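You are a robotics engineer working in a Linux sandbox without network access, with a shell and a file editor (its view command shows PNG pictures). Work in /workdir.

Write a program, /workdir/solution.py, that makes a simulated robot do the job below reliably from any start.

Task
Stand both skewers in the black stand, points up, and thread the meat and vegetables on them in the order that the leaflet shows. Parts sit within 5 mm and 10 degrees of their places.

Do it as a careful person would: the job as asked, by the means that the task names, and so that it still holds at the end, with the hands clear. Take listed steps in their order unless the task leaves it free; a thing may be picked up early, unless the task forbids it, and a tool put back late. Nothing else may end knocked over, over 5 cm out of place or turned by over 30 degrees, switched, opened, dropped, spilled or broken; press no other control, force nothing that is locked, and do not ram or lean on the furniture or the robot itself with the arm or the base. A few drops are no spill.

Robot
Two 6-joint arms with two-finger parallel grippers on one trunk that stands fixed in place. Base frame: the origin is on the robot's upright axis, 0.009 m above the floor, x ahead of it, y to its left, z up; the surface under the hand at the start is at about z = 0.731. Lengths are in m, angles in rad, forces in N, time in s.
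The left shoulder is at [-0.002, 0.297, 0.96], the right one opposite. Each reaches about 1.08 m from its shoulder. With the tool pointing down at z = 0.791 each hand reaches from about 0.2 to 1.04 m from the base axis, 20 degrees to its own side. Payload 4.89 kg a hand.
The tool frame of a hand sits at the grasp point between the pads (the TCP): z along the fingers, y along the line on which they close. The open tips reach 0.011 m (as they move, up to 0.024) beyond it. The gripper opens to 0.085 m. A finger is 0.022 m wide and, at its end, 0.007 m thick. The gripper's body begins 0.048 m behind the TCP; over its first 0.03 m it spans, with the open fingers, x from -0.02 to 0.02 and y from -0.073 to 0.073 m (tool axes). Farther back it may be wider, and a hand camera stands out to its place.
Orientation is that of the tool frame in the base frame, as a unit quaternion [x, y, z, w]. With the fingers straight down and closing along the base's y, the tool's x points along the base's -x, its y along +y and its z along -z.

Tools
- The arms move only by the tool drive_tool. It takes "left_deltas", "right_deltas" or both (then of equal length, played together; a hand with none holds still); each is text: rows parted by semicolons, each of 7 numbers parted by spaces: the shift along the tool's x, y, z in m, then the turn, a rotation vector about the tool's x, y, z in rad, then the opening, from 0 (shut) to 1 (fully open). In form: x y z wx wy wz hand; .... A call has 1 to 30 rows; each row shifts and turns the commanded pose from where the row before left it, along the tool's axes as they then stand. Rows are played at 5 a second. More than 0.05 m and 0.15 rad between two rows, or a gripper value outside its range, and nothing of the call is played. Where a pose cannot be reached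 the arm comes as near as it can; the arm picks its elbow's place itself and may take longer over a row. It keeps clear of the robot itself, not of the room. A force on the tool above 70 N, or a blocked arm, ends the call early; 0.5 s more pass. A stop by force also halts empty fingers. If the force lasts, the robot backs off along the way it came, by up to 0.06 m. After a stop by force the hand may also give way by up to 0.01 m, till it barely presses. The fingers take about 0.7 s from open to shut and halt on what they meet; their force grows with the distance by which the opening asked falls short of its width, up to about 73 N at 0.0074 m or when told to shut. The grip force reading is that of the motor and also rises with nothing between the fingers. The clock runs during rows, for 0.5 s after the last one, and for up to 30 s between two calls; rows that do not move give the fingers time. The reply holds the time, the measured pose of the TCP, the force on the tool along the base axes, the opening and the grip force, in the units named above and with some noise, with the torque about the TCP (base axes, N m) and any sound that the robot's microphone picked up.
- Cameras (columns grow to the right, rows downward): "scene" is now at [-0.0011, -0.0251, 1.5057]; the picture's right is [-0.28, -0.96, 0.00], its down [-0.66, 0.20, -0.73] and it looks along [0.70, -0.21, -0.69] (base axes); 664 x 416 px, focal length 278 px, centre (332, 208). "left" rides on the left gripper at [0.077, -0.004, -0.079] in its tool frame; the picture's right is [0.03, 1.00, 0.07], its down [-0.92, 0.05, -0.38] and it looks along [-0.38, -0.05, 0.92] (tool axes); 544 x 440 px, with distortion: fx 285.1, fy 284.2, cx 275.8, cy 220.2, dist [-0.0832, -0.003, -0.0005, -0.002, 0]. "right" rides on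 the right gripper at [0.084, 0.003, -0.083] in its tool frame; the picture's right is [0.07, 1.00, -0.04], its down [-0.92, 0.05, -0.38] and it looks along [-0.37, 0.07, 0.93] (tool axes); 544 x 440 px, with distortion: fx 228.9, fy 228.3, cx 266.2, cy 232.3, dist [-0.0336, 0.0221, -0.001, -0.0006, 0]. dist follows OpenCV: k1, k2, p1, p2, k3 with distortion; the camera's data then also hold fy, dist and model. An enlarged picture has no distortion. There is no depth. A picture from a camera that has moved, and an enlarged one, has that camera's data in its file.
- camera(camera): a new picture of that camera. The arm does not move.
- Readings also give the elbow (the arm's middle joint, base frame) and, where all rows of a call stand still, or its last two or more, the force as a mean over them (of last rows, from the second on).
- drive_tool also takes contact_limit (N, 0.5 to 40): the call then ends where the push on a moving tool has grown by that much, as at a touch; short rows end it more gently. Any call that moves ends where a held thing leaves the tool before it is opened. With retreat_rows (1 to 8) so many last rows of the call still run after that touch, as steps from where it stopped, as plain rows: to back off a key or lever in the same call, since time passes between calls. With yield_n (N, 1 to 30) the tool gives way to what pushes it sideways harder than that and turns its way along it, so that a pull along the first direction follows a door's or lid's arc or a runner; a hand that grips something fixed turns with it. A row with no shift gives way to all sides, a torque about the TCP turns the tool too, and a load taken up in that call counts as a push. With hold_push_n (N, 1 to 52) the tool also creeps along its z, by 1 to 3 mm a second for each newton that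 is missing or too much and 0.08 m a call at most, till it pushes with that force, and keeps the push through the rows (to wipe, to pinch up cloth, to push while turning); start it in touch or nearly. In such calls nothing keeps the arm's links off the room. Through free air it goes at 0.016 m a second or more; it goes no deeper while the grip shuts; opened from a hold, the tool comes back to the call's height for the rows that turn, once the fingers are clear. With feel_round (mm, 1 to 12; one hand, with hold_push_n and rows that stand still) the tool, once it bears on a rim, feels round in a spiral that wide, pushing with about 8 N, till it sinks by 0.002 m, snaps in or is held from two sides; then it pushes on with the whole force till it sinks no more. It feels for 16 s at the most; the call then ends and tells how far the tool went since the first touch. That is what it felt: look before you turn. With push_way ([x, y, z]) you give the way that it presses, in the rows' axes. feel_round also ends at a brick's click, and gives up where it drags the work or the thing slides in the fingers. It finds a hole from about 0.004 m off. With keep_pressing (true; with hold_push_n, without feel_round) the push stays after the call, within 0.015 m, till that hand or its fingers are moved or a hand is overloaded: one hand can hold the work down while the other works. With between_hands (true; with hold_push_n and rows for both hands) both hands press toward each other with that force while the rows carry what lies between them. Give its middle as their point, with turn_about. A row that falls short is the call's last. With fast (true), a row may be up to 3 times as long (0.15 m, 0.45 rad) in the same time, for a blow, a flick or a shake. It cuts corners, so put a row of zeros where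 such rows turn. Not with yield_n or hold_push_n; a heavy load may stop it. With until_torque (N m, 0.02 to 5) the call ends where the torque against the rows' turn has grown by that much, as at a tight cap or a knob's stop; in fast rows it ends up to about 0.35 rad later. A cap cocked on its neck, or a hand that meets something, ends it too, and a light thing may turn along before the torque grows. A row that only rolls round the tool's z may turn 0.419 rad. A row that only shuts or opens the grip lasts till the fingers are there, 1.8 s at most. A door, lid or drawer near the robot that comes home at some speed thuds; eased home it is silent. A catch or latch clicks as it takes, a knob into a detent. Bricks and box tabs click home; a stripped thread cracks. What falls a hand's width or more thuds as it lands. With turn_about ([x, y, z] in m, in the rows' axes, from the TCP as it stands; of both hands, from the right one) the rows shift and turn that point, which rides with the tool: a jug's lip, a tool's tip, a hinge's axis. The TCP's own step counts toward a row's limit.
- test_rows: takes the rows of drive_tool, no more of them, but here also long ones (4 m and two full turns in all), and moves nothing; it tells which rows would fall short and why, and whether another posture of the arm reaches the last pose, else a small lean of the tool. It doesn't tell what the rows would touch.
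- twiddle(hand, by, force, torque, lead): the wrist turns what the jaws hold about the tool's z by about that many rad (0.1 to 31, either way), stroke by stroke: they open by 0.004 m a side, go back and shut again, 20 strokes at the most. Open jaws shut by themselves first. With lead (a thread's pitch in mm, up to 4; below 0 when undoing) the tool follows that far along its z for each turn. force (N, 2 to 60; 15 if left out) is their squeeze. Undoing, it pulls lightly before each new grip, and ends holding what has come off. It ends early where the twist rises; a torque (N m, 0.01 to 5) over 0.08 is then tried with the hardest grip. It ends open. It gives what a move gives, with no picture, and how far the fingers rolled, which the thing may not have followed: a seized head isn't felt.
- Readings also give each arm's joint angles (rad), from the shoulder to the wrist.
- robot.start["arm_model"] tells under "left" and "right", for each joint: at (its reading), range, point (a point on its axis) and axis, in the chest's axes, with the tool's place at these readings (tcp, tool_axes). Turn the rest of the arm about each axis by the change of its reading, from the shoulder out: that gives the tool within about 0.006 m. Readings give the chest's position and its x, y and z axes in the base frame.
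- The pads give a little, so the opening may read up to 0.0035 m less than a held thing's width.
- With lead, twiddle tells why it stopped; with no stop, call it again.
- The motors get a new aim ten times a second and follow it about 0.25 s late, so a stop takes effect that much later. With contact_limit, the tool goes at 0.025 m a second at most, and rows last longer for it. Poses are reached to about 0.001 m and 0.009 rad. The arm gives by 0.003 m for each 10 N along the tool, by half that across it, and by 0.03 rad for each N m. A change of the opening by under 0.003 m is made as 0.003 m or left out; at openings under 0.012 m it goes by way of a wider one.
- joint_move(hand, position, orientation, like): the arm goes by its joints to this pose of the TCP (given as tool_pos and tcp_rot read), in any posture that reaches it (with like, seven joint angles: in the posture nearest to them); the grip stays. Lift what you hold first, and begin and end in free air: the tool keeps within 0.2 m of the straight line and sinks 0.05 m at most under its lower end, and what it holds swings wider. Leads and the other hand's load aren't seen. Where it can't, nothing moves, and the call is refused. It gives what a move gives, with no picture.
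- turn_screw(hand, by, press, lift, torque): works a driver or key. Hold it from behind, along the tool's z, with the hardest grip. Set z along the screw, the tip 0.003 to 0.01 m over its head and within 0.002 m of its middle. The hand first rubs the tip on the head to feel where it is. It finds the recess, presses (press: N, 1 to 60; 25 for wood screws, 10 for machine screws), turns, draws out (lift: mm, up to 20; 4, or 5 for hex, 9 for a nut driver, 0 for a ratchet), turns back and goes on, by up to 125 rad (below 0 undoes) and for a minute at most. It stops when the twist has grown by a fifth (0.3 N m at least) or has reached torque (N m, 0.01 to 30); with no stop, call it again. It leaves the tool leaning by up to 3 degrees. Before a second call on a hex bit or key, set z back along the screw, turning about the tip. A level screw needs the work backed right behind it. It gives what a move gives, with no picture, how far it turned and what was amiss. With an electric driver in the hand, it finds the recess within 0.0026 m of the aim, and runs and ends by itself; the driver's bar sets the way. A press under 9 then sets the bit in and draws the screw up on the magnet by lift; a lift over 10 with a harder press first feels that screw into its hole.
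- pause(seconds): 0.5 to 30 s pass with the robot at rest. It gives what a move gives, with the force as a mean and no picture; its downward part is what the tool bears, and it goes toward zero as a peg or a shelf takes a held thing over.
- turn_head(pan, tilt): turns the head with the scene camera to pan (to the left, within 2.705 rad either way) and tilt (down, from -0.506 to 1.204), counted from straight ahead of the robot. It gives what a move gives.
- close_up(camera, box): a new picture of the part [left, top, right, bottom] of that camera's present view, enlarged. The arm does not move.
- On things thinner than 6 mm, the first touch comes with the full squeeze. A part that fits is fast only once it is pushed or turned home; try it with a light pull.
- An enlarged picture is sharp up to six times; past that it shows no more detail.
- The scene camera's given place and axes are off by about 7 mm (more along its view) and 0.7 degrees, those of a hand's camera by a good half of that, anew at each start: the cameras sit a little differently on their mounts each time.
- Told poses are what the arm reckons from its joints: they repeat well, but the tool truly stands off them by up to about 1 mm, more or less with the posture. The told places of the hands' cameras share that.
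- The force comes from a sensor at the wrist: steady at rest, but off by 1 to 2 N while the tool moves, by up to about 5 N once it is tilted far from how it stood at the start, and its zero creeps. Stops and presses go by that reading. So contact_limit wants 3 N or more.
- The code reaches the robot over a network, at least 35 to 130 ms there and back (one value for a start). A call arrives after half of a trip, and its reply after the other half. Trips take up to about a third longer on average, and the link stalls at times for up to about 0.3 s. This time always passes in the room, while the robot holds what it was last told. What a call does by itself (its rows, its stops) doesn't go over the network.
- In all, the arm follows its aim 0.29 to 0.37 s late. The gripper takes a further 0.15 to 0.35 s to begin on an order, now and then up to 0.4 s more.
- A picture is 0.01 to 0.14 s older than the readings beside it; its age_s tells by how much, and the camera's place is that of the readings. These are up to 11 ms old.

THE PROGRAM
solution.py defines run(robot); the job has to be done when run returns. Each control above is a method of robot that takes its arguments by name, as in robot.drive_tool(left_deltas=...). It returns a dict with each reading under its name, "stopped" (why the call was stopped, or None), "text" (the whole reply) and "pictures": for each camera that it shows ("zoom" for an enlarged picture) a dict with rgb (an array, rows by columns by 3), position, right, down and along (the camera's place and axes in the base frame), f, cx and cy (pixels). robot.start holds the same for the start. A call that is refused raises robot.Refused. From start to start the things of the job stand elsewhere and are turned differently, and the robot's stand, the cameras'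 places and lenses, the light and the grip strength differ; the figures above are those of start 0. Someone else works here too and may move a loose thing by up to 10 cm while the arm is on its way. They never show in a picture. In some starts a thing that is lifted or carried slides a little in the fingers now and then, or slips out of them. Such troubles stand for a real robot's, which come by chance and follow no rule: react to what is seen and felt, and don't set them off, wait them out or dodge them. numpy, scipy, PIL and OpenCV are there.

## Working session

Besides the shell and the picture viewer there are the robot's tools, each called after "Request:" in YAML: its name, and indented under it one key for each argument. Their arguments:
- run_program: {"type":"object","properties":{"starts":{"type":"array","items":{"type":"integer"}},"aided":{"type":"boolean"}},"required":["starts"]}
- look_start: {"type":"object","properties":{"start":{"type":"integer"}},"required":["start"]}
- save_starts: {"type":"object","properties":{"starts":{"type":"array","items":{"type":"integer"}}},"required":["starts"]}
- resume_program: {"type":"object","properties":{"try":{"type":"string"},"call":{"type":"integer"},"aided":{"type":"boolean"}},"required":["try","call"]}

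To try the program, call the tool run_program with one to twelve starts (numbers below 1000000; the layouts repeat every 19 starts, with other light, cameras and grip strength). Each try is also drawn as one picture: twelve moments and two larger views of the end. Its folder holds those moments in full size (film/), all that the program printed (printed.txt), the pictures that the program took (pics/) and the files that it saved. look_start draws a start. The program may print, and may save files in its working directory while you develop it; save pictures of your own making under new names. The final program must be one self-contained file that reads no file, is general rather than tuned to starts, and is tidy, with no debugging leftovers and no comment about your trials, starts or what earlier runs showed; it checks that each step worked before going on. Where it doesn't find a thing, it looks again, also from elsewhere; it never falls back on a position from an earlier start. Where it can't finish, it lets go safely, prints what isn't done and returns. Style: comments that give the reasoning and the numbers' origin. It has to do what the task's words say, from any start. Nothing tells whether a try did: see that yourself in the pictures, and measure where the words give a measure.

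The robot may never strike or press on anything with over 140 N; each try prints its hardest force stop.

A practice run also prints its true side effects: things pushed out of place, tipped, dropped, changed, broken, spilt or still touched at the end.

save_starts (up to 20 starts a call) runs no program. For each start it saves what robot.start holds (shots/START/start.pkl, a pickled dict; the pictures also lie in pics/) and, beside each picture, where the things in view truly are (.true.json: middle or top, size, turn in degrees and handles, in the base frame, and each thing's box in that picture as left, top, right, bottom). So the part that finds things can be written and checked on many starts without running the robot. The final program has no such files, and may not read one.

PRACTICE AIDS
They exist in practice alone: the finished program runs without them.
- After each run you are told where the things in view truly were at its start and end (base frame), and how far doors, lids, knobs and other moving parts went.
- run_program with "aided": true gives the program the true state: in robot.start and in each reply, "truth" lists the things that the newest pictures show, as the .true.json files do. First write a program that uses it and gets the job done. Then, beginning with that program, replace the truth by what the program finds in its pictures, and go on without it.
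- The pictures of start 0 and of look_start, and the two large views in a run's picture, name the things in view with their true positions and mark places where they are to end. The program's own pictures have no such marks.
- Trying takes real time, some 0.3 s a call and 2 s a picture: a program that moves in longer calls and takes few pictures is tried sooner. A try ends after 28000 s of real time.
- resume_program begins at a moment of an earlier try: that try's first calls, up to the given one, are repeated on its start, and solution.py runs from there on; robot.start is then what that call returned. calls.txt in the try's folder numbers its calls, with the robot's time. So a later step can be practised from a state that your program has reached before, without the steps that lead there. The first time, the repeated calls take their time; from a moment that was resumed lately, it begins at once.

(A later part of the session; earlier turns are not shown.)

View /workdir/tmp/a.png

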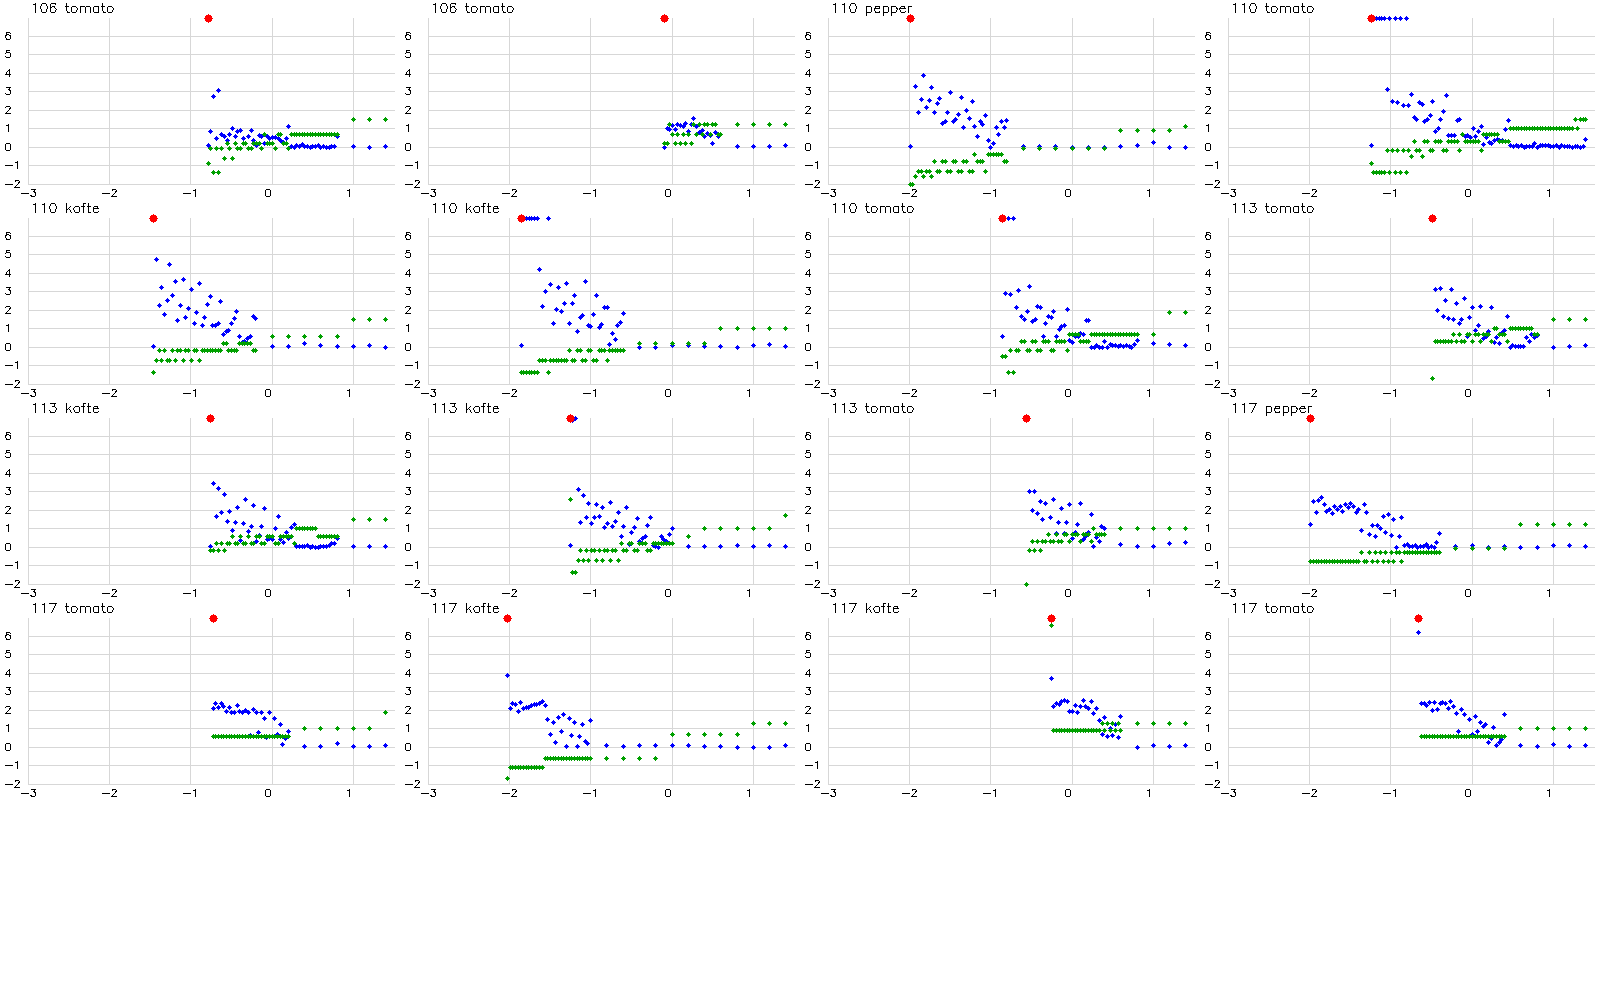

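```bash
cd /workdir && wc -l dev/parts/*.py && cat dev/build.py dev/wrap.py
```

```text
   86 dev/parts/10_geometry.py
   71 dev/parts/15_things.py
  190 dev/parts/20_robot.py
   61 dev/parts/30_calib.py
   93 dev/parts/40_fit.py
  182 dev/parts/50_find.py
  143 dev/parts/60_table.py
  101 dev/parts/70_plan.py
  342 dev/parts/80_cook.py
 1269 total
import glob,sys
src='\n\n'.join(open(f).read() for f in sorted(glob.glob('/workdir/dev/parts/*.py')))
open('/workdir/dev/main.py','w').write(src+'\n\ndef log(*a,**k): pass\ndef keep(*a,**k): pass\n')
if 'final' in sys.argv: open('/workdir/solution.py','w').write(''.join(l for l in src.splitlines(True) if '#dbg' not in l))
if 'dev' in sys.argv: open('/workdir/solution.py','w').write(src+'\n\n'+open('/workdir/dev/wrap.py').read())
# ======== dev wrapper
import pickle, time, traceback
np.set_printoptions(precision=3, suppress=True, linewidth=200)
_S = dict(t=0, truth=[], kept=[], seen=[], out=None, tools={})
def _fmt(v):
    if isinstance(v, (float, np.floating)): return '%.3g' % v
    if isinstance(v, np.ndarray): return str(v.round(1 if np.abs(v).max() > 1.5 else 3))
    if isinstance(v, (list, tuple)): return '(' + ' '.join(map(_fmt, v)) + ')'
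    return str(v)
def log(*a, truth=None):
    s = ''
    if truth:
        c = [t for t in _S['truth'] if truth[0] in t['name']]
        if c:
            t = min(c, key=lambda t: np.linalg.norm(truth[1] - t['centre'])); s = '| err %s tilt %s' % (((truth[1] - t['centre']) / MM).round(1), t.get('tilt'))
    line = ' '.join(['%6.1f' % _S['t'], *map(_fmt, a), s])
    if _S['out'] is None: _S['out'] = open('log.txt', 'w')
    print(line, file=_S['out'], flush=True)
    if str(a[0]).startswith('!'): print(line[:110])
def _plain(v):
    if isinstance(v, View): return dict(_='view', rgb=cv2.imencode('.png', v.rgb)[1], p=v.pose.p, m=v.pose.m, f=v.f, c=v.centre, cam=v.camera.name, truth=getattr(v, 'truth', None))
    if isinstance(v, Pose): return dict(_='pose', p=v.p.copy(), m=v.m.copy())
    if isinstance(v, Piece): return dict(_='piece', kind=v.kind.name, pose=_plain(v.pose), score=v.score)
    if isinstance(v, Table): return dict(_='table', z=v.z, plates=[_plain(v.plates.get(p)) for p in (STAND, REST, LARGE_BOARD, SMALL_BOARD)], feet=v.leaflet_feet, skewers=_plain(getattr(v, 'skewers', [])), pieces=_plain(v.pieces), stacks={k: len(s) for k, s in v.stacks.items()})
    if isinstance(v, (list, tuple)): return [_plain(x) for x in v]
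    return v
def keep(tag, **k): _S['kept'].append(dict(tag=tag, t=_S['t'], **{n: _plain(v) for n, v in k.items()}))
_init = View.__init__
def _init2(self, *a): _init(self, *a); self.truth = _S['truth']
View.__init__ = _init2
_run = run
def _fault(robot, name, k): pass
def run(robot):
    trace = []
    class Spy:
        start = robot.start; Refused = robot.Refused
        def __getattr__(s, name):
            def call(**k):
                _fault(robot, name, k)
                r = getattr(robot, name)(**k)
                _S['t'] = r.get('time_s', _S['t'])
                if name in ('close_up', 'camera'): _S['truth'] = r.get('truth') or []
                trace.append(dict(call=name, t=_S['t'], args=k, **{n: v for n, v in r.items() if n not in ('pictures', 'text')}))
                extra = [l[:130] for l in r['text'].split('\n') if l and not l.startswith(('left', 'right', 'chest', 'head', 'time')) and 'changed by as much' not in l]
                if extra and name != 'close_up': log('   >', name, *extra)
                return r
            return call
    t0 = time.time()
    try: _run(Spy())
    except Exception: print(traceback.format_exc()[-700:])
    log('! end; real', time.time() - t0, 'cpu', time.process_time())
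    pickle.dump(_S['kept'], open('kept.pkl', 'wb'))
    pickle.dump(trace, open('trace.pkl', 'wb'))
```

```bash
cd /workdir && cat dev/parts/10_geometry.py dev/parts/15_things.py dev/parts/20_robot.py
```

```text
import collections
import functools
import itertools
from dataclasses import dataclass, field

import cv2
import numpy as np
from scipy.spatial.transform import Rotation

MM = 0.001
DEG = np.pi / 180
AHEAD, LEFT, UP = np.eye(3)


# ---------------------------------------------------------------- geometry

def unit(v):
    return v / (np.linalg.norm(v, axis=-1, keepdims=True) + 1e-12)


def rot(vector):
    return Rotation.from_rotvec(vector).as_matrix()


def bearing(v):
    return np.arctan2(v[1], v[0])


def level(angle):
    """The level unit vector with this bearing."""
    return np.array([np.cos(angle), np.sin(angle), 0.0])


def angle_between(a, b):
    return np.arccos(np.clip(unit(a) @ unit(b), -1, 1))


def turn_onto(a, b):
    """The shortest turn that takes direction a to direction b."""
    return rot(unit(np.cross(a, b)) * angle_between(a, b))


def at_height(point, z):
    return np.array([point[0], point[1], z])


def apart(a, b):
    """Distance as seen from above."""
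    return np.linalg.norm(np.asarray(a)[..., :2] - np.asarray(b)[..., :2], axis=-1)


@dataclass(eq=False)
class Pose:
    """A place p with axes m (as columns)."""
    p: np.ndarray
    m: np.ndarray = field(default_factory=lambda: np.eye(3))

    def __call__(self, points):
        return np.asarray(points) @ self.m.T + self.p

    def __matmul__(self, other):
        return Pose(self(other.p), self.m @ other.m)

    def __add__(self, shift):
        return Pose(self.p + shift, self.m)

    @property
    def axis(self):
        return self.m[:, 2]

    def inverse(self):
        return Pose(-self.p @ self.m, self.m.T)


def hand_axes(heading, tilt, roll=np.pi):
    """Fingers tilted from straight down toward a heading; roll pi puts the camera on top."""
    return rot(UP * heading) @ rot(-LEFT * tilt) @ np.diag([-1.0, 1, -1]) @ rot(UP * roll)


def pose_with(axes, tool_point, place):
    """The tool pose with these axes that has its tool_point at this place."""
    return Pose(place - axes @ tool_point, axes)


class Setback(Exception):
    """A step did not work; looking again and repeating it may."""
# ---------------------------------------------------------------- the things of the job

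def lump(width, height, rounding, squareness=2.0):
    """Points on a solid about z (sizes in mm) with rounded rims; squareness 2 makes it round."""
    turn, rim = np.linspace(0, 2 * np.pi, 40, endpoint=False), np.linspace(0, np.pi / 2, 7)
    ring = np.column_stack([np.cos(turn), np.sin(turn), 0 * turn])
    ring /= np.linalg.norm(ring, squareness, axis=1, keepdims=True)
    return MM * np.vstack([ring * (width / 2 - rounding * (1 - np.cos(a)))
                           + side * UP * (height / 2 - rounding * (1 - np.sin(a))) for a in rim for side in (-1, 1)])


# Weights for red, green and blue. Those of a hue sum to zero, so grey in any light gives zero.
REDNESS = np.array([1, -0.5, -0.5])
GREENNESS = np.array([-0.5, 1, -0.5])
YELLOWNESS = np.array([0.8, 0.2, -1])
DARKNESS = -np.ones(3) / 3


@dataclass(eq=False)
class Kind:
    """A kind of food. Each piece is alike above and below, with a 7 mm bore along its z."""
    name: str
    shape: np.ndarray
    girth: float          # the opening at which the pads first feel it, across its flats
    tint: np.ndarray      # scaled so that the skin stands out from the table by about 1
    hue: tuple            # range of the skin's hue in degrees, red being 0
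    saturation: tuple     # range of its chroma over the sum of red, green and blue
    square: bool = False

    @property
    def height(self):
        return np.ptp(self.shape[:, 2])

    @property
    def radius(self):
        return apart(self.shape, UP).max()


ONION = Kind("onion", lump(37.8, 16, 2), 38.3 * MM, REDNESS / 0.17, (-46, -3), (0.03, 0.22))
LAMB = Kind("lamb", lump(32.4, 28, 5, 4.1), 33 * MM, REDNESS / 0.3, (-14, 15), (0.17, 0.33), square=True)
PEPPER = Kind("pepper", lump(31.3, 20, 2.7, 2.6), 32 * MM, GREENNESS / 0.2, (68, 120), (0.1, 0.35), square=True)
TOMATO = Kind("tomato", lump(39.8, 32, 14.5), 35.7 * MM, REDNESS / 0.6, (-16, 24), (0.37, 1))
AUBERGINE = Kind("aubergine", lump(45.3, 26, 1.7), 45.5 * MM, DARKNESS / 0.7 + YELLOWNESS / 0.3, (-180, 180), (0, 0.13))
KOFTE = Kind("kofte", lump(41.5, 24, 9), 39.8 * MM, REDNESS / 0.3, (1, 26), (0.12, 0.27))
KINDS = (ONION, LAMB, PEPPER, TOMATO, AUBERGINE, KOFTE)

# The leaflet's order from the guard up: the lamb shish on the left, the aubergine kebab on the right.
RECIPES = ((ONION, LAMB, PEPPER, LAMB, TOMATO), (AUBERGINE, KOFTE, AUBERGINE, KOFTE, TOMATO))


class Plate:
    """A flat thing with rounded corners (sizes in mm), its long side along y, its origin on the table."""

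    def __init__(self, length, width, corner, low, high, tint):
        self.corner, self.top, self.tint = corner * MM, high * MM, tint
        self.core = MM * np.array([width / 2 - corner, length / 2 - corner])
        arc = np.array([self.corner * level(angle) + [*self.core, 0] for angle in np.linspace(0, np.pi / 2, 10)])
        self.shape = np.vstack([arc * [x, y, 0] + UP * z * MM for x in (-1, 1) for y in (-1, 1) for z in (low, high)])


STAND = Plate(220, 110, 41, 3, 14, DARKNESS / 0.6)
REST = Plate(175, 100, 1, 0, 6, YELLOWNESS / 0.4)
LARGE_BOARD = Plate(268.5, 178.5, 1, 9, 10, -DARKNESS / 0.4)
SMALL_BOARD = Plate(198.5, 178.5, 1, 9, 10, -DARKNESS / 0.4)

# A skewer's z runs toward its point, from the shoulder on which it seats. Parts: from, to, radius.
TANG, HANDLE, GUARD, SHAFT = MM * np.array([[-26, 0, 4], [0, 32, 7.5], [32, 35, 16.5], [35, 198, 2.25]])
SKEWER_ON_REST = 27 * MM
SOCKETS = MM * np.array([[0, 55, 36], [0, -55, 36]])  # their mouths in the stand's frame, left and right

WITHIN_REACH = ((0.5, 1.12), (-1.0, 0.6))  # x and y of the table that a tilted hand can work on
# ---------------------------------------------------------------- cameras and arms

def camera_pose(picture):
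    axes = np.column_stack([picture["right"], picture["down"], picture["along"]])
    return Pose(np.array(picture["position"], float), axes)


class View:
    """An enlarged picture. These have no distortion, so a pinhole model is exact."""

    def __init__(self, camera, picture):
        self.camera = camera
        self.rgb = np.ascontiguousarray(picture["rgb"], np.uint8)
        self.told = camera_pose(picture)
        self.f = picture["f"]
        # The camera's data count from the picture's corner, arrays from a pixel's middle.
        self.centre = np.array([picture["cx"], picture["cy"]]) - 0.5

    @property
    def pose(self):
        return self.told @ self.camera.error

    def pixels(self, points):
        local = self.pose.inverse()(points)
        return local[..., :2] / np.maximum(local[..., 2:], 0.01) * self.f + self.centre

    def rays(self, pixels):
        xy = (np.asarray(pixels, float) - self.centre) / self.f
        return unit(np.concatenate([xy, np.ones_like(xy[..., :1])], -1)) @ self.pose.m.T

    def on_level(self, pixels, z):
        eye, rays = self.pose.p, self.rays(pixels)
        return eye + rays * (z - eye[2]) / rays[..., 2:]

    def scale(self, point):
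        """Pixels per metre at this point."""
        return self.f / max(self.pose.inverse()(point)[2], 0.01)

    def shows(self, pixels, margin=0):
        size = np.array(self.rgb.shape[1::-1])
        return ((pixels >= margin) & (pixels < size - 1 - margin)).all(-1)

    def colours(self):
        """The picture divided by its commonest near-grey, so that the table is about (1, 1, 1)."""
        rgb = cv2.GaussianBlur(self.rgb.astype(np.float32), (0, 0), 0.7)
        some = rgb[::4, ::4].reshape(-1, 3)
        light = some.mean(1)
        grey = (np.ptp(some, axis=1) < 0.36 * light) & (light > 0.55 * np.percentile(light, 75)) & (some.max(1) < 250)
        if grey.sum() < 200:
            return rgb / max(np.median(light), 1)
        return rgb / (np.median(some[grey] / light[grey, None], 0) * np.median(light[grey]))

    def sight(self, tint):
        """This view, and an image that tells how much of a tint each pixel has."""
        return self, self.colours @ np.float32(tint)


class Camera:
    def __init__(self, robot, name, arm=None):
        self.robot, self.name, self.arm = robot, name, arm
        picture = robot.start["pictures"][name]
        self.size = np.array(picture["rgb"].shape[1::-1], float)
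        self.f, self.centre = picture["f"], np.array([picture["cx"], picture["cy"]])
        self.mount = self.carrier().inverse() @ camera_pose(picture)
        self.error = Pose(np.zeros(3))

    def carrier(self):
        return self.arm.pose if self.arm else Pose(np.zeros(3))

    def look(self, point, radius):
        """A picture enlarged so far that it just holds a ball of this radius."""
        local = (self.carrier() @ self.mount @ self.error).inverse()(point)
        depth = max(local[2], 0.01)
        half_rows = self.f * radius * np.linalg.norm(local) / depth ** 2
        half = self.size * np.clip(half_rows / self.size[1], 1 / 12, 1 / 2)  # sharp up to 6 times
        middle = np.clip(local[:2] / depth * self.f + self.centre, half, self.size - half)
        box = [float(v) for v in (*(middle - half), *(middle + half))]
        view = View(self, self.robot.close_up(camera=self.name, box=box)["pictures"]["zoom"])
        if not self.arm:
            self.mount = view.told  # the head may have turned
        return view


class Arm:
    # Link lengths, from the joint axes in robot.start["arm_model"].
    SIDESTEP, UPPER, FORE, CRANK, HAND = 0.134, 0.425, 0.392, 0.100, 0.242
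    FULLY_OPEN = 0.085

    def __init__(self, robot, name):
        self.robot, self.name = robot, name
        self.side = 1 if name == "left" else -1
        self.model = robot.start["arm_model"][name]
        self.base = np.add(robot.start["chest position"], self.model["point"][0])
        self.ranges = np.array(self.model["range"])
        self.read(robot.start)
        self.aim, self.opening = self.pose, self.width
        self.camera = Camera(robot, name, self)

    def read(self, reply):
        def get(key):
            return np.array(reply[f"{self.name}_{key}"], float)
        self.pose = Pose(get("tool_pos"), Rotation.from_quat(get("tcp_rot")).as_matrix())
        self.force, self.angles = get("contact_force"), get("joint angles")
        self.width, self.squeeze = float(get("gripper_width")), float(get("grip_force"))

    def posture(self, pose):
        """Joint angles (elbow up, wrist unflipped) and the wrist's links; None if out of reach."""
        z = pose.axis
        wrist = pose.p - self.HAND * z
        reach = apart(wrist, self.base)
        if reach < 0.2:
            return None
        swivel = bearing(wrist - self.base) + self.side * np.arcsin(self.SIDESTEP / reach)
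        out = level(swivel)
        across = np.cross(UP, out)
        crank = unit(np.cross(z, across))
        bend = wrist - self.CRANK * crank
        far, high = (bend - self.base) @ out, (bend - self.base)[2]
        cosine = (far ** 2 + high ** 2 - self.UPPER ** 2 - self.FORE ** 2) / (2 * self.UPPER * self.FORE)
        if abs(cosine) > 0.97:  # a nearly straight elbow follows rows badly
            return None
        elbow = np.arccos(cosine)
        shoulder = np.arctan2(far, high) - np.arctan2(self.FORE * np.sin(elbow), self.UPPER + self.FORE * cosine)
        roll = np.arctan2(np.cross(crank, pose.m[:, 0]) @ z, -crank @ pose.m[:, 0])
        angles = np.array([-self.side * swivel, shoulder, 0.0, elbow,
                           shoulder + elbow + np.arctan2(crank[2], crank @ out),
                           np.arccos(-self.side * z @ across), self.side * roll])
        margin = np.minimum(angles - self.ranges[:, 0], self.ranges[:, 1] - angles)
        if np.delete(margin, 2).min() < 0.03:  # the third reading is a fixed joint
            return None
        forearm_end = self.base + far * out + high * UP
        forearm = np.sin(shoulder + elbow) * out + np.cos(shoulder + elbow) * UP
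        return angles, [wrist, bend, forearm_end, forearm_end - 0.2 * forearm]

    def reaches(self, *poses):
        """Whether all these poses can be had in turn without the wrist unwinding."""
        postures = [self.posture(pose) for pose in poses]
        return all(postures) and np.ptp([angles[6] for angles, _ in postures]) < 2

    def swing(self, pose, splits=3):
        """Go by the joints; both ends have to be in free air."""
        posture = self.posture(pose)
        if not posture:
            raise Setback(f"a place is out of the {self.name} arm's reach")
        try:
            reply = self.robot.joint_move(hand=self.name, position=pose.p.tolist(), like=posture[0].tolist(),
                                          orientation=Rotation.from_matrix(pose.m).as_quat().tolist())
        except self.robot.Refused as refusal:
            log('refused', splits, refusal)  #dbg
            if not splits:
                raise Setback(f"a move was refused: {refusal}") from None
            # A wide turn of the wrist would let the tool sink too far, half of it does not.
            changes = (self.angles + posture[0]) / 2 - self.model["at"]
            turn = functools.reduce(np.matmul, rot(changes[:, None] * self.model["axis"]))
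            self.swing(Pose((self.pose.p + pose.p) / 2, turn @ np.transpose(self.model["tool_axes"])), splits - 1)
            self.swing(pose, splits - 1)
            return
        self.read(reply)
        self.aim = self.pose if reply["stopped"] else pose
        if reply["stopped"]:
            raise Setback(reply["stopped"])

    def drive(self, pose, step=0.04, rest=0, **guards):
        """Go straight in rows of at most this step, then stand for some; tells why it stopped early."""
        shift = pose.p - self.aim.p
        turn = Rotation.from_matrix(self.aim.m.T @ pose.m).as_rotvec()
        count = int(np.ceil(max(np.linalg.norm(shift) / step, np.linalg.norm(turn) / 0.12, 1)))
        grip = np.clip(self.opening / self.FULLY_OPEN, 0, 1)
        rows = [[*(shift / count @ self.aim.m @ rot(turn * i / count)), *(turn / count), grip] for i in range(count)]
        rows += [[0] * 6 + [grip]] * rest
        for first in range(0, len(rows), 30):
            text = ";".join(" ".join(f"{v:.6f}" for v in row) for row in rows[first:first + 30])
            reply = self.robot.drive_tool(**{f"{self.name}_deltas": text}, **guards)
            self.read(reply)
            if reply["stopped"]:
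                self.aim = self.pose  # after a stop, rows count from where the tool stands
                return reply["stopped"]
        self.aim = pose
        return None

    def move(self, pose, **how):
        """Drive where nothing should be in the way."""
        stopped = self.drive(pose, **how)
        if stopped:
            raise Setback(stopped)

    def jaws(self, opening, rest=4):
        self.opening = opening
        return self.drive(self.aim, rest=rest)  # the gripper may begin 0.75 s late
```

```bash
cd /workdir && cat dev/parts/30_calib.py dev/parts/40_fit.py dev/parts/50_find.py
```

```text
# ---------------------------------------------------------------- setting the cameras right

def matched_features(views):
    """For each pair of views, the pixels at which both show the same detail."""
    sift = cv2.SIFT_create(1200, contrastThreshold=0.03, enable_precise_upscale=True)
    found = []
    for view in views:
        grey = cv2.normalize(cv2.cvtColor(view.rgb, cv2.COLOR_RGB2GRAY), None, 0, 255, cv2.NORM_MINMAX)
        keys, descriptors = sift.detectAndCompute(grey, None)
        if len(keys) > 20:
            found.append((view, np.array([key.pt for key in keys]), descriptors))
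    pairs = []
    for (a, in_a, of_a), (b, in_b, of_b) in itertools.combinations(found, 2):
        links = np.array([(best.queryIdx, best.trainIdx) for best, other in cv2.BFMatcher().knnMatch(of_a, of_b, 2)
                          if best.distance < 0.8 * other.distance], int).reshape(-1, 2)
        if len(links) < 10 or np.linalg.norm(a.pose.p - b.pose.p) < 0.1:
            continue
        in_a, in_b = in_a[links[:, 0]], in_b[links[:, 1]]
        points, gaps = crossing(a, in_a, b, in_b)
        # Even as told, the cameras' rays meet within 30 mm, and they meet beyond the fingers.
        sound = (gaps < 0.03) & (a.pose.inverse()(points)[:, 2] > 0.2) & (b.pose.inverse()(points)[:, 2] > 0.2)
        if sound.sum() >= 10:
            pairs.append((a, in_a[sound], b, in_b[sound]))
    return pairs


def crossing(a, in_a, b, in_b):
    """Where the rays of two views pass each other, and by how much they miss."""
    ray_a, ray_b, base = a.rays(in_a), b.rays(in_b), b.pose.p - a.pose.p
    normal = np.cross(ray_a, ray_b)
    along = (np.cross(base, ray_b) * normal).sum(-1) / ((normal ** 2).sum(-1) + 1e-12)
    return a.pose.p + along[..., None] * ray_a, np.abs(unit(normal) @ base)


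def correct_cameras(views, pairs):
    """Shift and turn each camera on its mount so that the matched rays meet.

    The unknowns are six for each camera, and three for each view, since the tool stands
    off its told place. They are small, so the misses are linear in them.
    """
    cameras = list(dict.fromkeys(view.camera for view in views))
    doubt = np.concatenate([([7 * MM] * 3 + [0.7 * DEG] * 3) * len(cameras), [0.4 * MM] * 3 * len(views)])
    slopes, misses = [], []
    for a, in_a, b, in_b in pairs:
        ray_a, ray_b, base = a.rays(in_a), b.rays(in_b), b.pose.p - a.pose.p
        normal, lever_a, lever_b = np.cross(ray_a, ray_b), np.cross(ray_b, base), np.cross(base, ray_a)
        pixel = np.hypot(np.linalg.norm(lever_a, axis=1) / a.f, np.linalg.norm(lever_b, axis=1) / b.f)
        slope = np.zeros((len(normal), len(doubt)))
        for view, by_shift, by_turn in ((a, -normal, np.cross(ray_a, lever_a)), (b, normal, np.cross(ray_b, lever_b))):
            own, shared = 6 * len(cameras) + 3 * views.index(view), 6 * cameras.index(view.camera)
            slope[:, shared:shared + 6] += np.hstack([by_shift @ view.pose.m, by_turn @ view.pose.m])
            slope[:, own:own + 3] = by_shift
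        slopes.append(slope / pixel[:, None] * doubt)
        misses.append(normal @ base / pixel)
    slopes, misses = np.vstack(slopes), np.concatenate(misses)
    errors = np.zeros(len(doubt))
    for tolerance in np.geomspace(10, 0.4, 25):  # pixels; wrong matches fade out as it shrinks
        weighted = slopes.T / (1 + ((misses + slopes @ errors) / tolerance) ** 2) ** 2
        errors = np.linalg.solve(weighted @ slopes + np.eye(len(doubt)), -weighted @ misses)
    for camera, error in zip(cameras, (errors * doubt)[:6 * len(cameras)].reshape(-1, 6)):
        camera.error = camera.error @ Pose(error[:3], rot(error[3:]))
# ---------------------------------------------------------------- fitting shapes to pictures

def sample(image, pixels):
    """The image's values at a two-dimensional array of pixels."""
    pixels = np.asarray(pixels, np.float32)
    return cv2.remap(image, pixels[..., 0], pixels[..., 1], cv2.INTER_LINEAR, borderMode=cv2.BORDER_REPLICATE)


def outline(view, points, count):
    """Evenly spread points on the outline of a convex body, and its outward normals in the picture."""
    pixels = view.pixels(points)
    hull = cv2.convexHull(pixels.astype(np.float32), returnPoints=False)[:, 0]
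    hull = np.append(hull, hull[0])
    sides = np.diff(pixels[hull], axis=0)
    run = np.append(0, np.cumsum(np.linalg.norm(sides, axis=1)))
    where = np.interp(np.linspace(0, run[-1], count, endpoint=False), run, np.arange(len(hull)))
    side, part = where.astype(int), (where % 1)[:, None]
    return (1 - part) * points[hull[side]] + part * points[hull[side + 1]], unit(sides[side, ::-1] * [1, -1])


def edges_near(view, image, points, normals, reach):
    """How far out from each point the image falls most steeply, and by how much within 2 pixels."""
    scale, pixels = view.scale(points.mean(0)), view.pixels(points)
    half = max(int(2 * reach * scale), 4)
    offsets = np.arange(-half - 2, half + 3) / 2
    profiles = sample(image, pixels[:, None] + offsets[:, None] * normals[:, None])
    falls = profiles[:, :-4] - profiles[:, 4:]
    best = np.argmax((falls * (1 - 0.5 * np.linspace(-1, 1, 2 * half + 1) ** 2))[:, 1:-1], axis=1) + 1
    before, peak, after = (falls[np.arange(len(best)), best + i] for i in (-1, 0, 1))
    fine = np.clip((after - before) / np.maximum(2 * (2 * peak - before - after), 1e-9), -1, 1)
    return (best + fine - half) / 2 / scale, np.maximum(peak, 0) * view.shows(pixels, 2)


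def fit_outline(shape, pose, sights, free, reach):
    """Move a convex shape till its outline lies on the edges of the pictures.

    sights are pairs of a view and an image that is about 1 higher on the thing than around it;
    free tells which of the shifts and turns (base axes) may change; reach is how far off the
    pose may be. Gives the pose and the share of its outline in view that has an edge on it.
    """
    size = np.abs(shape).max()
    ways = np.diag([1, 1, 1] + [1 / size] * 3)[np.flatnonzero(free)]
    for span in [*np.geomspace(reach, 1.5 * MM, 6), 1.5 * MM]:
        slopes, gaps, trust, slack, shown = [], [], [], [], 0
        for view, image in sights:
            points, normals = outline(view, pose(shape), 72 if size < 0.05 else 160)
            shown += view.shows(view.pixels(points)).sum()
            gap, fall = edges_near(view, image, points, normals, span)
            moved = points + MM * (ways[:, None, :3] + np.cross(ways[:, None, 3:], points - pose.p))
            scale = view.scale(pose.p)
            slopes.append(((view.pixels(moved) - view.pixels(points)) * normals).sum(-1).T / (scale * MM))
            gaps.append(gap)
            trust.append(np.clip((fall - 0.08) / 0.12, 0, 1))
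            slack.append(np.full(len(gap), np.hypot(0.6 * MM, 0.6 / scale)))  # the food is a little lumpy
        slopes, gaps, trust, slack = map(np.concatenate, (slopes, gaps, trust, slack))
        step = np.zeros(len(ways))
        for tolerance in (span, span / 2, span / 3, span / 3):
            weighted = slopes.T * trust / (1 + ((gaps - slopes @ step) / tolerance) ** 2)
            step = np.linalg.solve(weighted @ slopes + 0.05 * np.eye(len(ways)), weighted @ gaps)
        move = step @ ways
        pose = Pose(pose.p + move[:3], rot(move[3:]) @ pose.m)
    return pose, float(trust @ np.exp(-0.5 * ((gaps - slopes @ step) / slack) ** 2)) / max(shown, 50)


def search_level(view, image, shape, z, turns, cell, count):
    """The likeliest poses of a convex shape at this height within reach, by the edges along its outline."""
    grid = np.stack(np.meshgrid(*(np.arange(*span, cell) for span in WITHIN_REACH), z, indexing="ij"), -1)[:, :, 0]
    seen = view.shows(view.pixels(grid))
    if seen.sum() < 100:
        return []
    crop = np.ix_(seen.any(1), seen.any(0))
    grid, seen = grid[crop], seen[crop]
    middle = grid[seen].mean(0)
    flat = sample(cv2.GaussianBlur(image, (0, 0), 0.5 * cell * view.scale(middle)), view.pixels(grid))
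    falls = -np.array(np.gradient(flat)) * seen
    pad = int(3 * np.abs(shape).max() / cell) + 2
    falls = np.pad(falls / (np.hypot(*falls) + 0.04), ((0, 0), (pad, pad), (pad, pad)))  # any clear edge counts 1
    scores = np.zeros((len(turns), *seen.shape), np.float32)
    for score, turn in zip(scores, turns):
        rim = view.on_level(view.pixels(outline(view, Pose(middle, turn)(shape), 32)[0]), z) - middle
        normals = unit(np.cross(np.roll(rim, -1, 0) - np.roll(rim, 1, 0), UP))
        normals = (normals * np.sign((normals * rim).sum()) / len(rim)).astype(np.float32)
        for (i, j), normal in zip(np.clip(np.rint(rim[:, :2] / cell).astype(int) + pad, 0, 2 * pad), normals):
            window = falls[:, i:i + seen.shape[0], j:j + seen.shape[1]]
            score += window[0] * normal[0] + window[1] * normal[1]
    best = scores.max(0)
    peaks = np.argwhere((best == cv2.dilate(best, np.ones((9, 9)))) & (best > 0.25))
    peaks = sorted(map(tuple, peaks), key=lambda peak: -best[peak])[:count]
    return [Pose(grid[i, j], turns[scores[:, i, j].argmax()]) for i, j in peaks]


def spins(period, step):
    return [rot(UP * angle * DEG) for angle in np.arange(-period / 2, period / 2, step)]
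# ---------------------------------------------------------------- finding the things

SLIDE, SLIDE_AND_SPIN = (1, 1, 0, 0, 0, 0), (1, 1, 0, 0, 0, 1)


def hue_and_saturation(rgb):
    chroma = rgb @ REDNESS + 1j * (rgb @ [0, 0.866, -0.866])
    return np.angle(chroma, deg=True), np.abs(chroma) / (rgb.sum(-1) + 0.05)


def find_plate(view, plate, z):
    """Poses that a flat thing may have, with x away from the robot, and how well each fits; the best first."""
    sight = view.sight(plate.tint)
    fits = [fit_outline(plate.shape, guess, [sight], SLIDE_AND_SPIN, 10 * MM)
            for guess in search_level(*sight, plate.shape, z, spins(180, 4), 5 * MM, 8)]
    return sorted(fits, key=lambda fit: -fit[1])


@dataclass(eq=False)
class Piece:
    kind: Kind
    pose: Pose
    score: float


def skin_match(view, kind, pose):
    """1 if the colour just inside this outline is the kind's, falling to 0 outside its ranges."""
    rim = outline(view, pose(kind.shape), 48)[0] - pose.p
    colours = sample(view.colours, view.pixels(pose.p + 0.87 * rim[None]))[0]
    skin = np.median(colours[np.argsort(colours @ kind.tint)[24:]], 0)  # the other half may be a cut face
    outside = [(value - np.clip(value, *limits)) / width
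               for value, limits, width in zip(hue_and_saturation(skin), (kind.hue, kind.saturation), (8, 0.05))]
    return float(np.exp(-np.sum(np.square(outside))))


def find_pieces(view, table):
    """Everything in this view that might be food."""
    found = []
    for kind in KINDS:
        sight, free = view.sight(kind.tint), SLIDE_AND_SPIN if kind.square else SLIDE
        z = table.z + LARGE_BOARD.top / 2 + kind.height / 2
        for guess in search_level(*sight, kind.shape, z, spins(90, 30 if kind.square else 90), 2.5 * MM, 14):
            guess.p = view.on_level(view.pixels(guess.p), table.ground(guess.p) + kind.height / 2)
            if skin_match(view, kind, guess) > 0.2:
                pose, fit = fit_outline(kind.shape, guess, [sight], free, 4 * MM)
                found.append(Piece(kind, pose, fit * skin_match(view, kind, pose)))
    return found


def find_bore(view, kind, pose):
    """The way from a piece's middle to the mouth of its bore, and how clearly that shows (0 to 1)."""
    cell, line = 0.25 * MM, unit(view.pose.p - pose.p)
    plane = turn_onto(UP, line)[:, :2]
    steps = np.arange(-80, 81) * cell
    grid = np.stack(np.meshgrid(steps, steps), -1)
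    mouth = kind.height / 2 - 1.5 * MM  # it shows where the rounded lip ends
    patch = sample(view.colours, view.pixels(pose.p + grid @ plane.T))
    radius = np.linalg.norm(grid, axis=-1)
    face = np.median(patch[radius < 11 * MM], 0)
    # The bore is darker than the face, or has another colour where one sees through it.
    odd = np.clip(np.max(face - patch, -1) / (0.4 * face.max()) + 2 * np.linalg.norm(unit(patch) - unit(face), axis=-1), 0, 1)
    near = radius[52:-52, 52:-52]
    disc, ring = near < 3.9 * MM, (near > 4.5 * MM) & (near < 7 * MM)
    response = cv2.filter2D(odd.astype(np.float32), -1, (disc / disc.sum() - ring / ring.sum()).astype(np.float32))
    response[radius > 0.95 * mouth] = 0
    peak = response > 0.9 * response.max()
    if not peak.any():
        return pose.axis, 0.0
    aside = plane @ grid[peak].mean(0) * (1 - mouth / np.linalg.norm(view.pose.p - pose.p))
    return unit(aside + line * np.sqrt(mouth ** 2 - aside @ aside)), float(response.max())


def slide_to_handle(view, skewer, reach):
    """Slide a skewer along itself to where steel, brass and steel follow each other; and that contrast."""
    toward = view.pose.p - skewer.p
    surface = HANDLE[2] * unit(toward - (toward @ skewer.axis) * skewer.axis)
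    slides, run = np.arange(-reach, reach, 0.25 * MM), np.arange(-16, 163) * MM + MM / 2
    pixels = view.pixels(skewer.p + surface + (slides[:, None] + run)[..., None] * skewer.axis)
    colours = sample(view.colours, pixels)
    brass = np.clip(colours @ YELLOWNESS / (colours.sum(-1) + 0.1) / 0.2, 0, 1) * view.shows(pixels)
    handle = brass[:, (run > 0) & (run < 16 * MM)].mean(1)  # the guard may hide its upper half
    tang = brass[:, run < 0].mean(1)
    shaft = brass[:, run > GUARD[1]].reshape(len(slides), -1, 16).mean(2).max(1)  # its yellowest 16 mm
    best = np.argmax(handle - tang - 0.3 * shaft)
    return skewer + slides[best] * skewer.axis, float(handle[best] - max(tang[best], shaft[best]))


def find_skewers(view, z):
    """Scores and rough poses of skewers that lie at this height: a bright line from a brass patch."""
    hue, saturation = hue_and_saturation(view.colours)
    scale = view.scale(view.on_level(np.array(view.rgb.shape[1::-1]) / 2, z))
    brass = np.float32(np.minimum(saturation, 0.36) * ((hue > 24) & (hue < 65) & (view.colours[..., 0] > 0.4)))
    brass = cv2.GaussianBlur(brass, (0, 0), min(4 * MM * scale, 20))
    seeds = np.argwhere((brass == cv2.dilate(brass, np.ones((15, 15)))) & (brass > 0.15))
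    ways = np.array([level(angle * DEG) for angle in range(360)])
    along, across = np.arange(28, 165, 4) * MM, np.arange(-12, 13) * MM
    offsets = ways[:, None, None] * along[:, None] + np.cross(UP, ways)[:, None, None] * across[:, None, None]
    blue = np.ascontiguousarray(view.colours[..., 2])  # steel outshines the wood most in blue
    found = []
    for seed in sorted(seeds, key=lambda seed: -brass[tuple(seed)])[:12]:
        handle = view.on_level(seed[::-1], z)
        fan = sample(blue, view.pixels(handle + offsets.reshape(360, -1, 3))).reshape(offsets.shape[:3])
        ridge = np.minimum(fan[:, 4:-4] - fan[:, :-8], fan[:, 4:-4] - fan[:, 8:])
        ridge = np.clip(ridge / 0.25, 0, 1).mean(-1) + 0.05 * ridge.mean(-1)
        way, line = np.unravel_index(ridge.argmax(), ridge.shape)
        shoulder = handle + np.cross(UP, ways[way]) * across[line + 4] - ways[way] * HANDLE[1] / 2
        skewer, contrast = slide_to_handle(view, Pose(shoulder, turn_onto(UP, ways[way])), 20 * MM)
        if ridge.max() > 0.4 and contrast > 0.3:
            found.append((float(ridge.max()) * contrast, skewer))
    return found


def close_sight(view, kind, place):
    """As View.sight, but with the onion's rings, glints and other gaps under 5 mm filled in."""
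    size = 2 * int(2.5 * MM * view.scale(place)) + 1
    disc = cv2.getStructuringElement(cv2.MORPH_ELLIPSE, (size, size))
    return view, cv2.morphologyEx(view.sight(kind.tint)[1], cv2.MORPH_CLOSE, disc)


def measure_piece(views, kind, near):
    """A piece's whole pose from close views: its place from the outlines, its axis from the bore."""
    sights = [close_sight(view, kind, near) for view in views]

    def best_fit(place, turns, free, reach):
        return max((fit_outline(kind.shape, Pose(place, turn), sights, free, reach) for turn in turns),
                   key=lambda fit: fit[1])

    faces = spins(90, 30 if kind.square else 90)
    pose, fit = best_fit(near, faces, (1, 1, 1, 0, 0, kind.square), 8 * MM)
    for _ in range(2):
        bores = [way * clear for way, clear in (find_bore(view, kind, pose) for view in views) if clear > 0.4]
        if not bores:  # no bore from above: it lies on its side
            lying = [spin @ rot(LEFT * np.pi / 2) for spin in spins(180, 22.5)]
            pose, fit = best_fit(pose.p, lying, (1, 1, 1, 0, 0, 1), 6 * MM)
            break
        lean = turn_onto(UP, np.sum(bores, 0))
        pose, fit = best_fit(pose.p, [lean @ face for face in faces], (1, 1, 1, 0, 0, kind.square), 3 * MM)
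    return Piece(kind, pose, fit * skin_match(views[0], kind, pose))


def skewer_plane(view, skewer, reach, length):
    """The normal of the plane through the camera and a skewer, and how clearly the skewer shows.

    The brass handle gives its place. The shaft gives only its direction, as the glint on it is off its middle.
    """
    aside, cell = unit(np.cross(skewer.axis, view.pose.p - skewer.p)), 0.25 * MM
    across = np.arange(-reach - 11 * MM, reach + 11 * MM, cell)

    def strip(run):
        return sample(view.colours, view.pixels(skewer(run[:, None] * UP)[:, None] + across[:, None] * aside))

    grip = np.arange(3, 18) * MM
    colours = cv2.GaussianBlur(strip(grip), (11, 1), 2)
    brass = np.clip(1 - 3 * colours[..., 2] / (colours.sum(-1) + 1e-3), 0, 1).mean(0)  # it has hardly any blue
    inner, outer = (int(edge / cell) for edge in (HANDLE[2] - MM, HANDLE[2] + MM))
    contrast = np.minimum(*(np.roll(brass, way * inner) - np.roll(brass, way * outer) for way in (-1, 1)))

    run = np.arange(SHAFT[0] + 12 * MM, length, 2 * MM)
    light = cv2.GaussianBlur(strip(run)[..., 2], (21, 1), MM / cell)
    rises = [light - np.roll(light, shift, axis=1) for shift in (-14, 14)]
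    ridge = np.maximum(np.maximum(np.minimum(*rises), -np.maximum(*rises)), 0)
    ridge /= ridge + 0.2
    lines = np.array(list(itertools.product(np.flatnonzero(np.abs(across) < reach), repeat=2)))
    share = (run - grip.mean()) / (length - grip.mean())
    columns = np.rint(lines[:, :1] * (1 - share) + lines[:, 1:] * share).astype(int)
    about = np.arange(-6, 7)
    scores = ridge[np.arange(len(run)), columns].mean(1) + contrast[lines[:, :1] + about].max(1)
    first, last = across[lines[scores > 0.985 * scores.max()]].mean(0)
    near = lines[scores.argmax(), 0] + about
    middle = across[near[contrast[near].argmax()]]
    low = skewer(grip.mean() * UP) + middle * aside
    high = skewer(length * UP) + (middle + last - first) * aside
    log('  plane', view.camera.name, middle / MM, (first - middle) / MM, (last - first) / MM, contrast[near].max(), scores.max())  #dbg
    return unit(np.cross(low - view.pose.p, high - view.pose.p)), float(scores.max())


def skewer_in_planes(skewer, points, normals):
    """The skewer, moved onto the line in which two planes meet."""
    normals = np.array(normals)
    axis = unit(np.cross(*normals))
    shift = np.linalg.lstsq(normals, ((np.array(points) - skewer.p) * normals).sum(1), rcond=None)[0]
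    return Pose(skewer.p + shift, turn_onto(skewer.axis, axis * np.sign(axis @ skewer.axis)) @ skewer.m)
```

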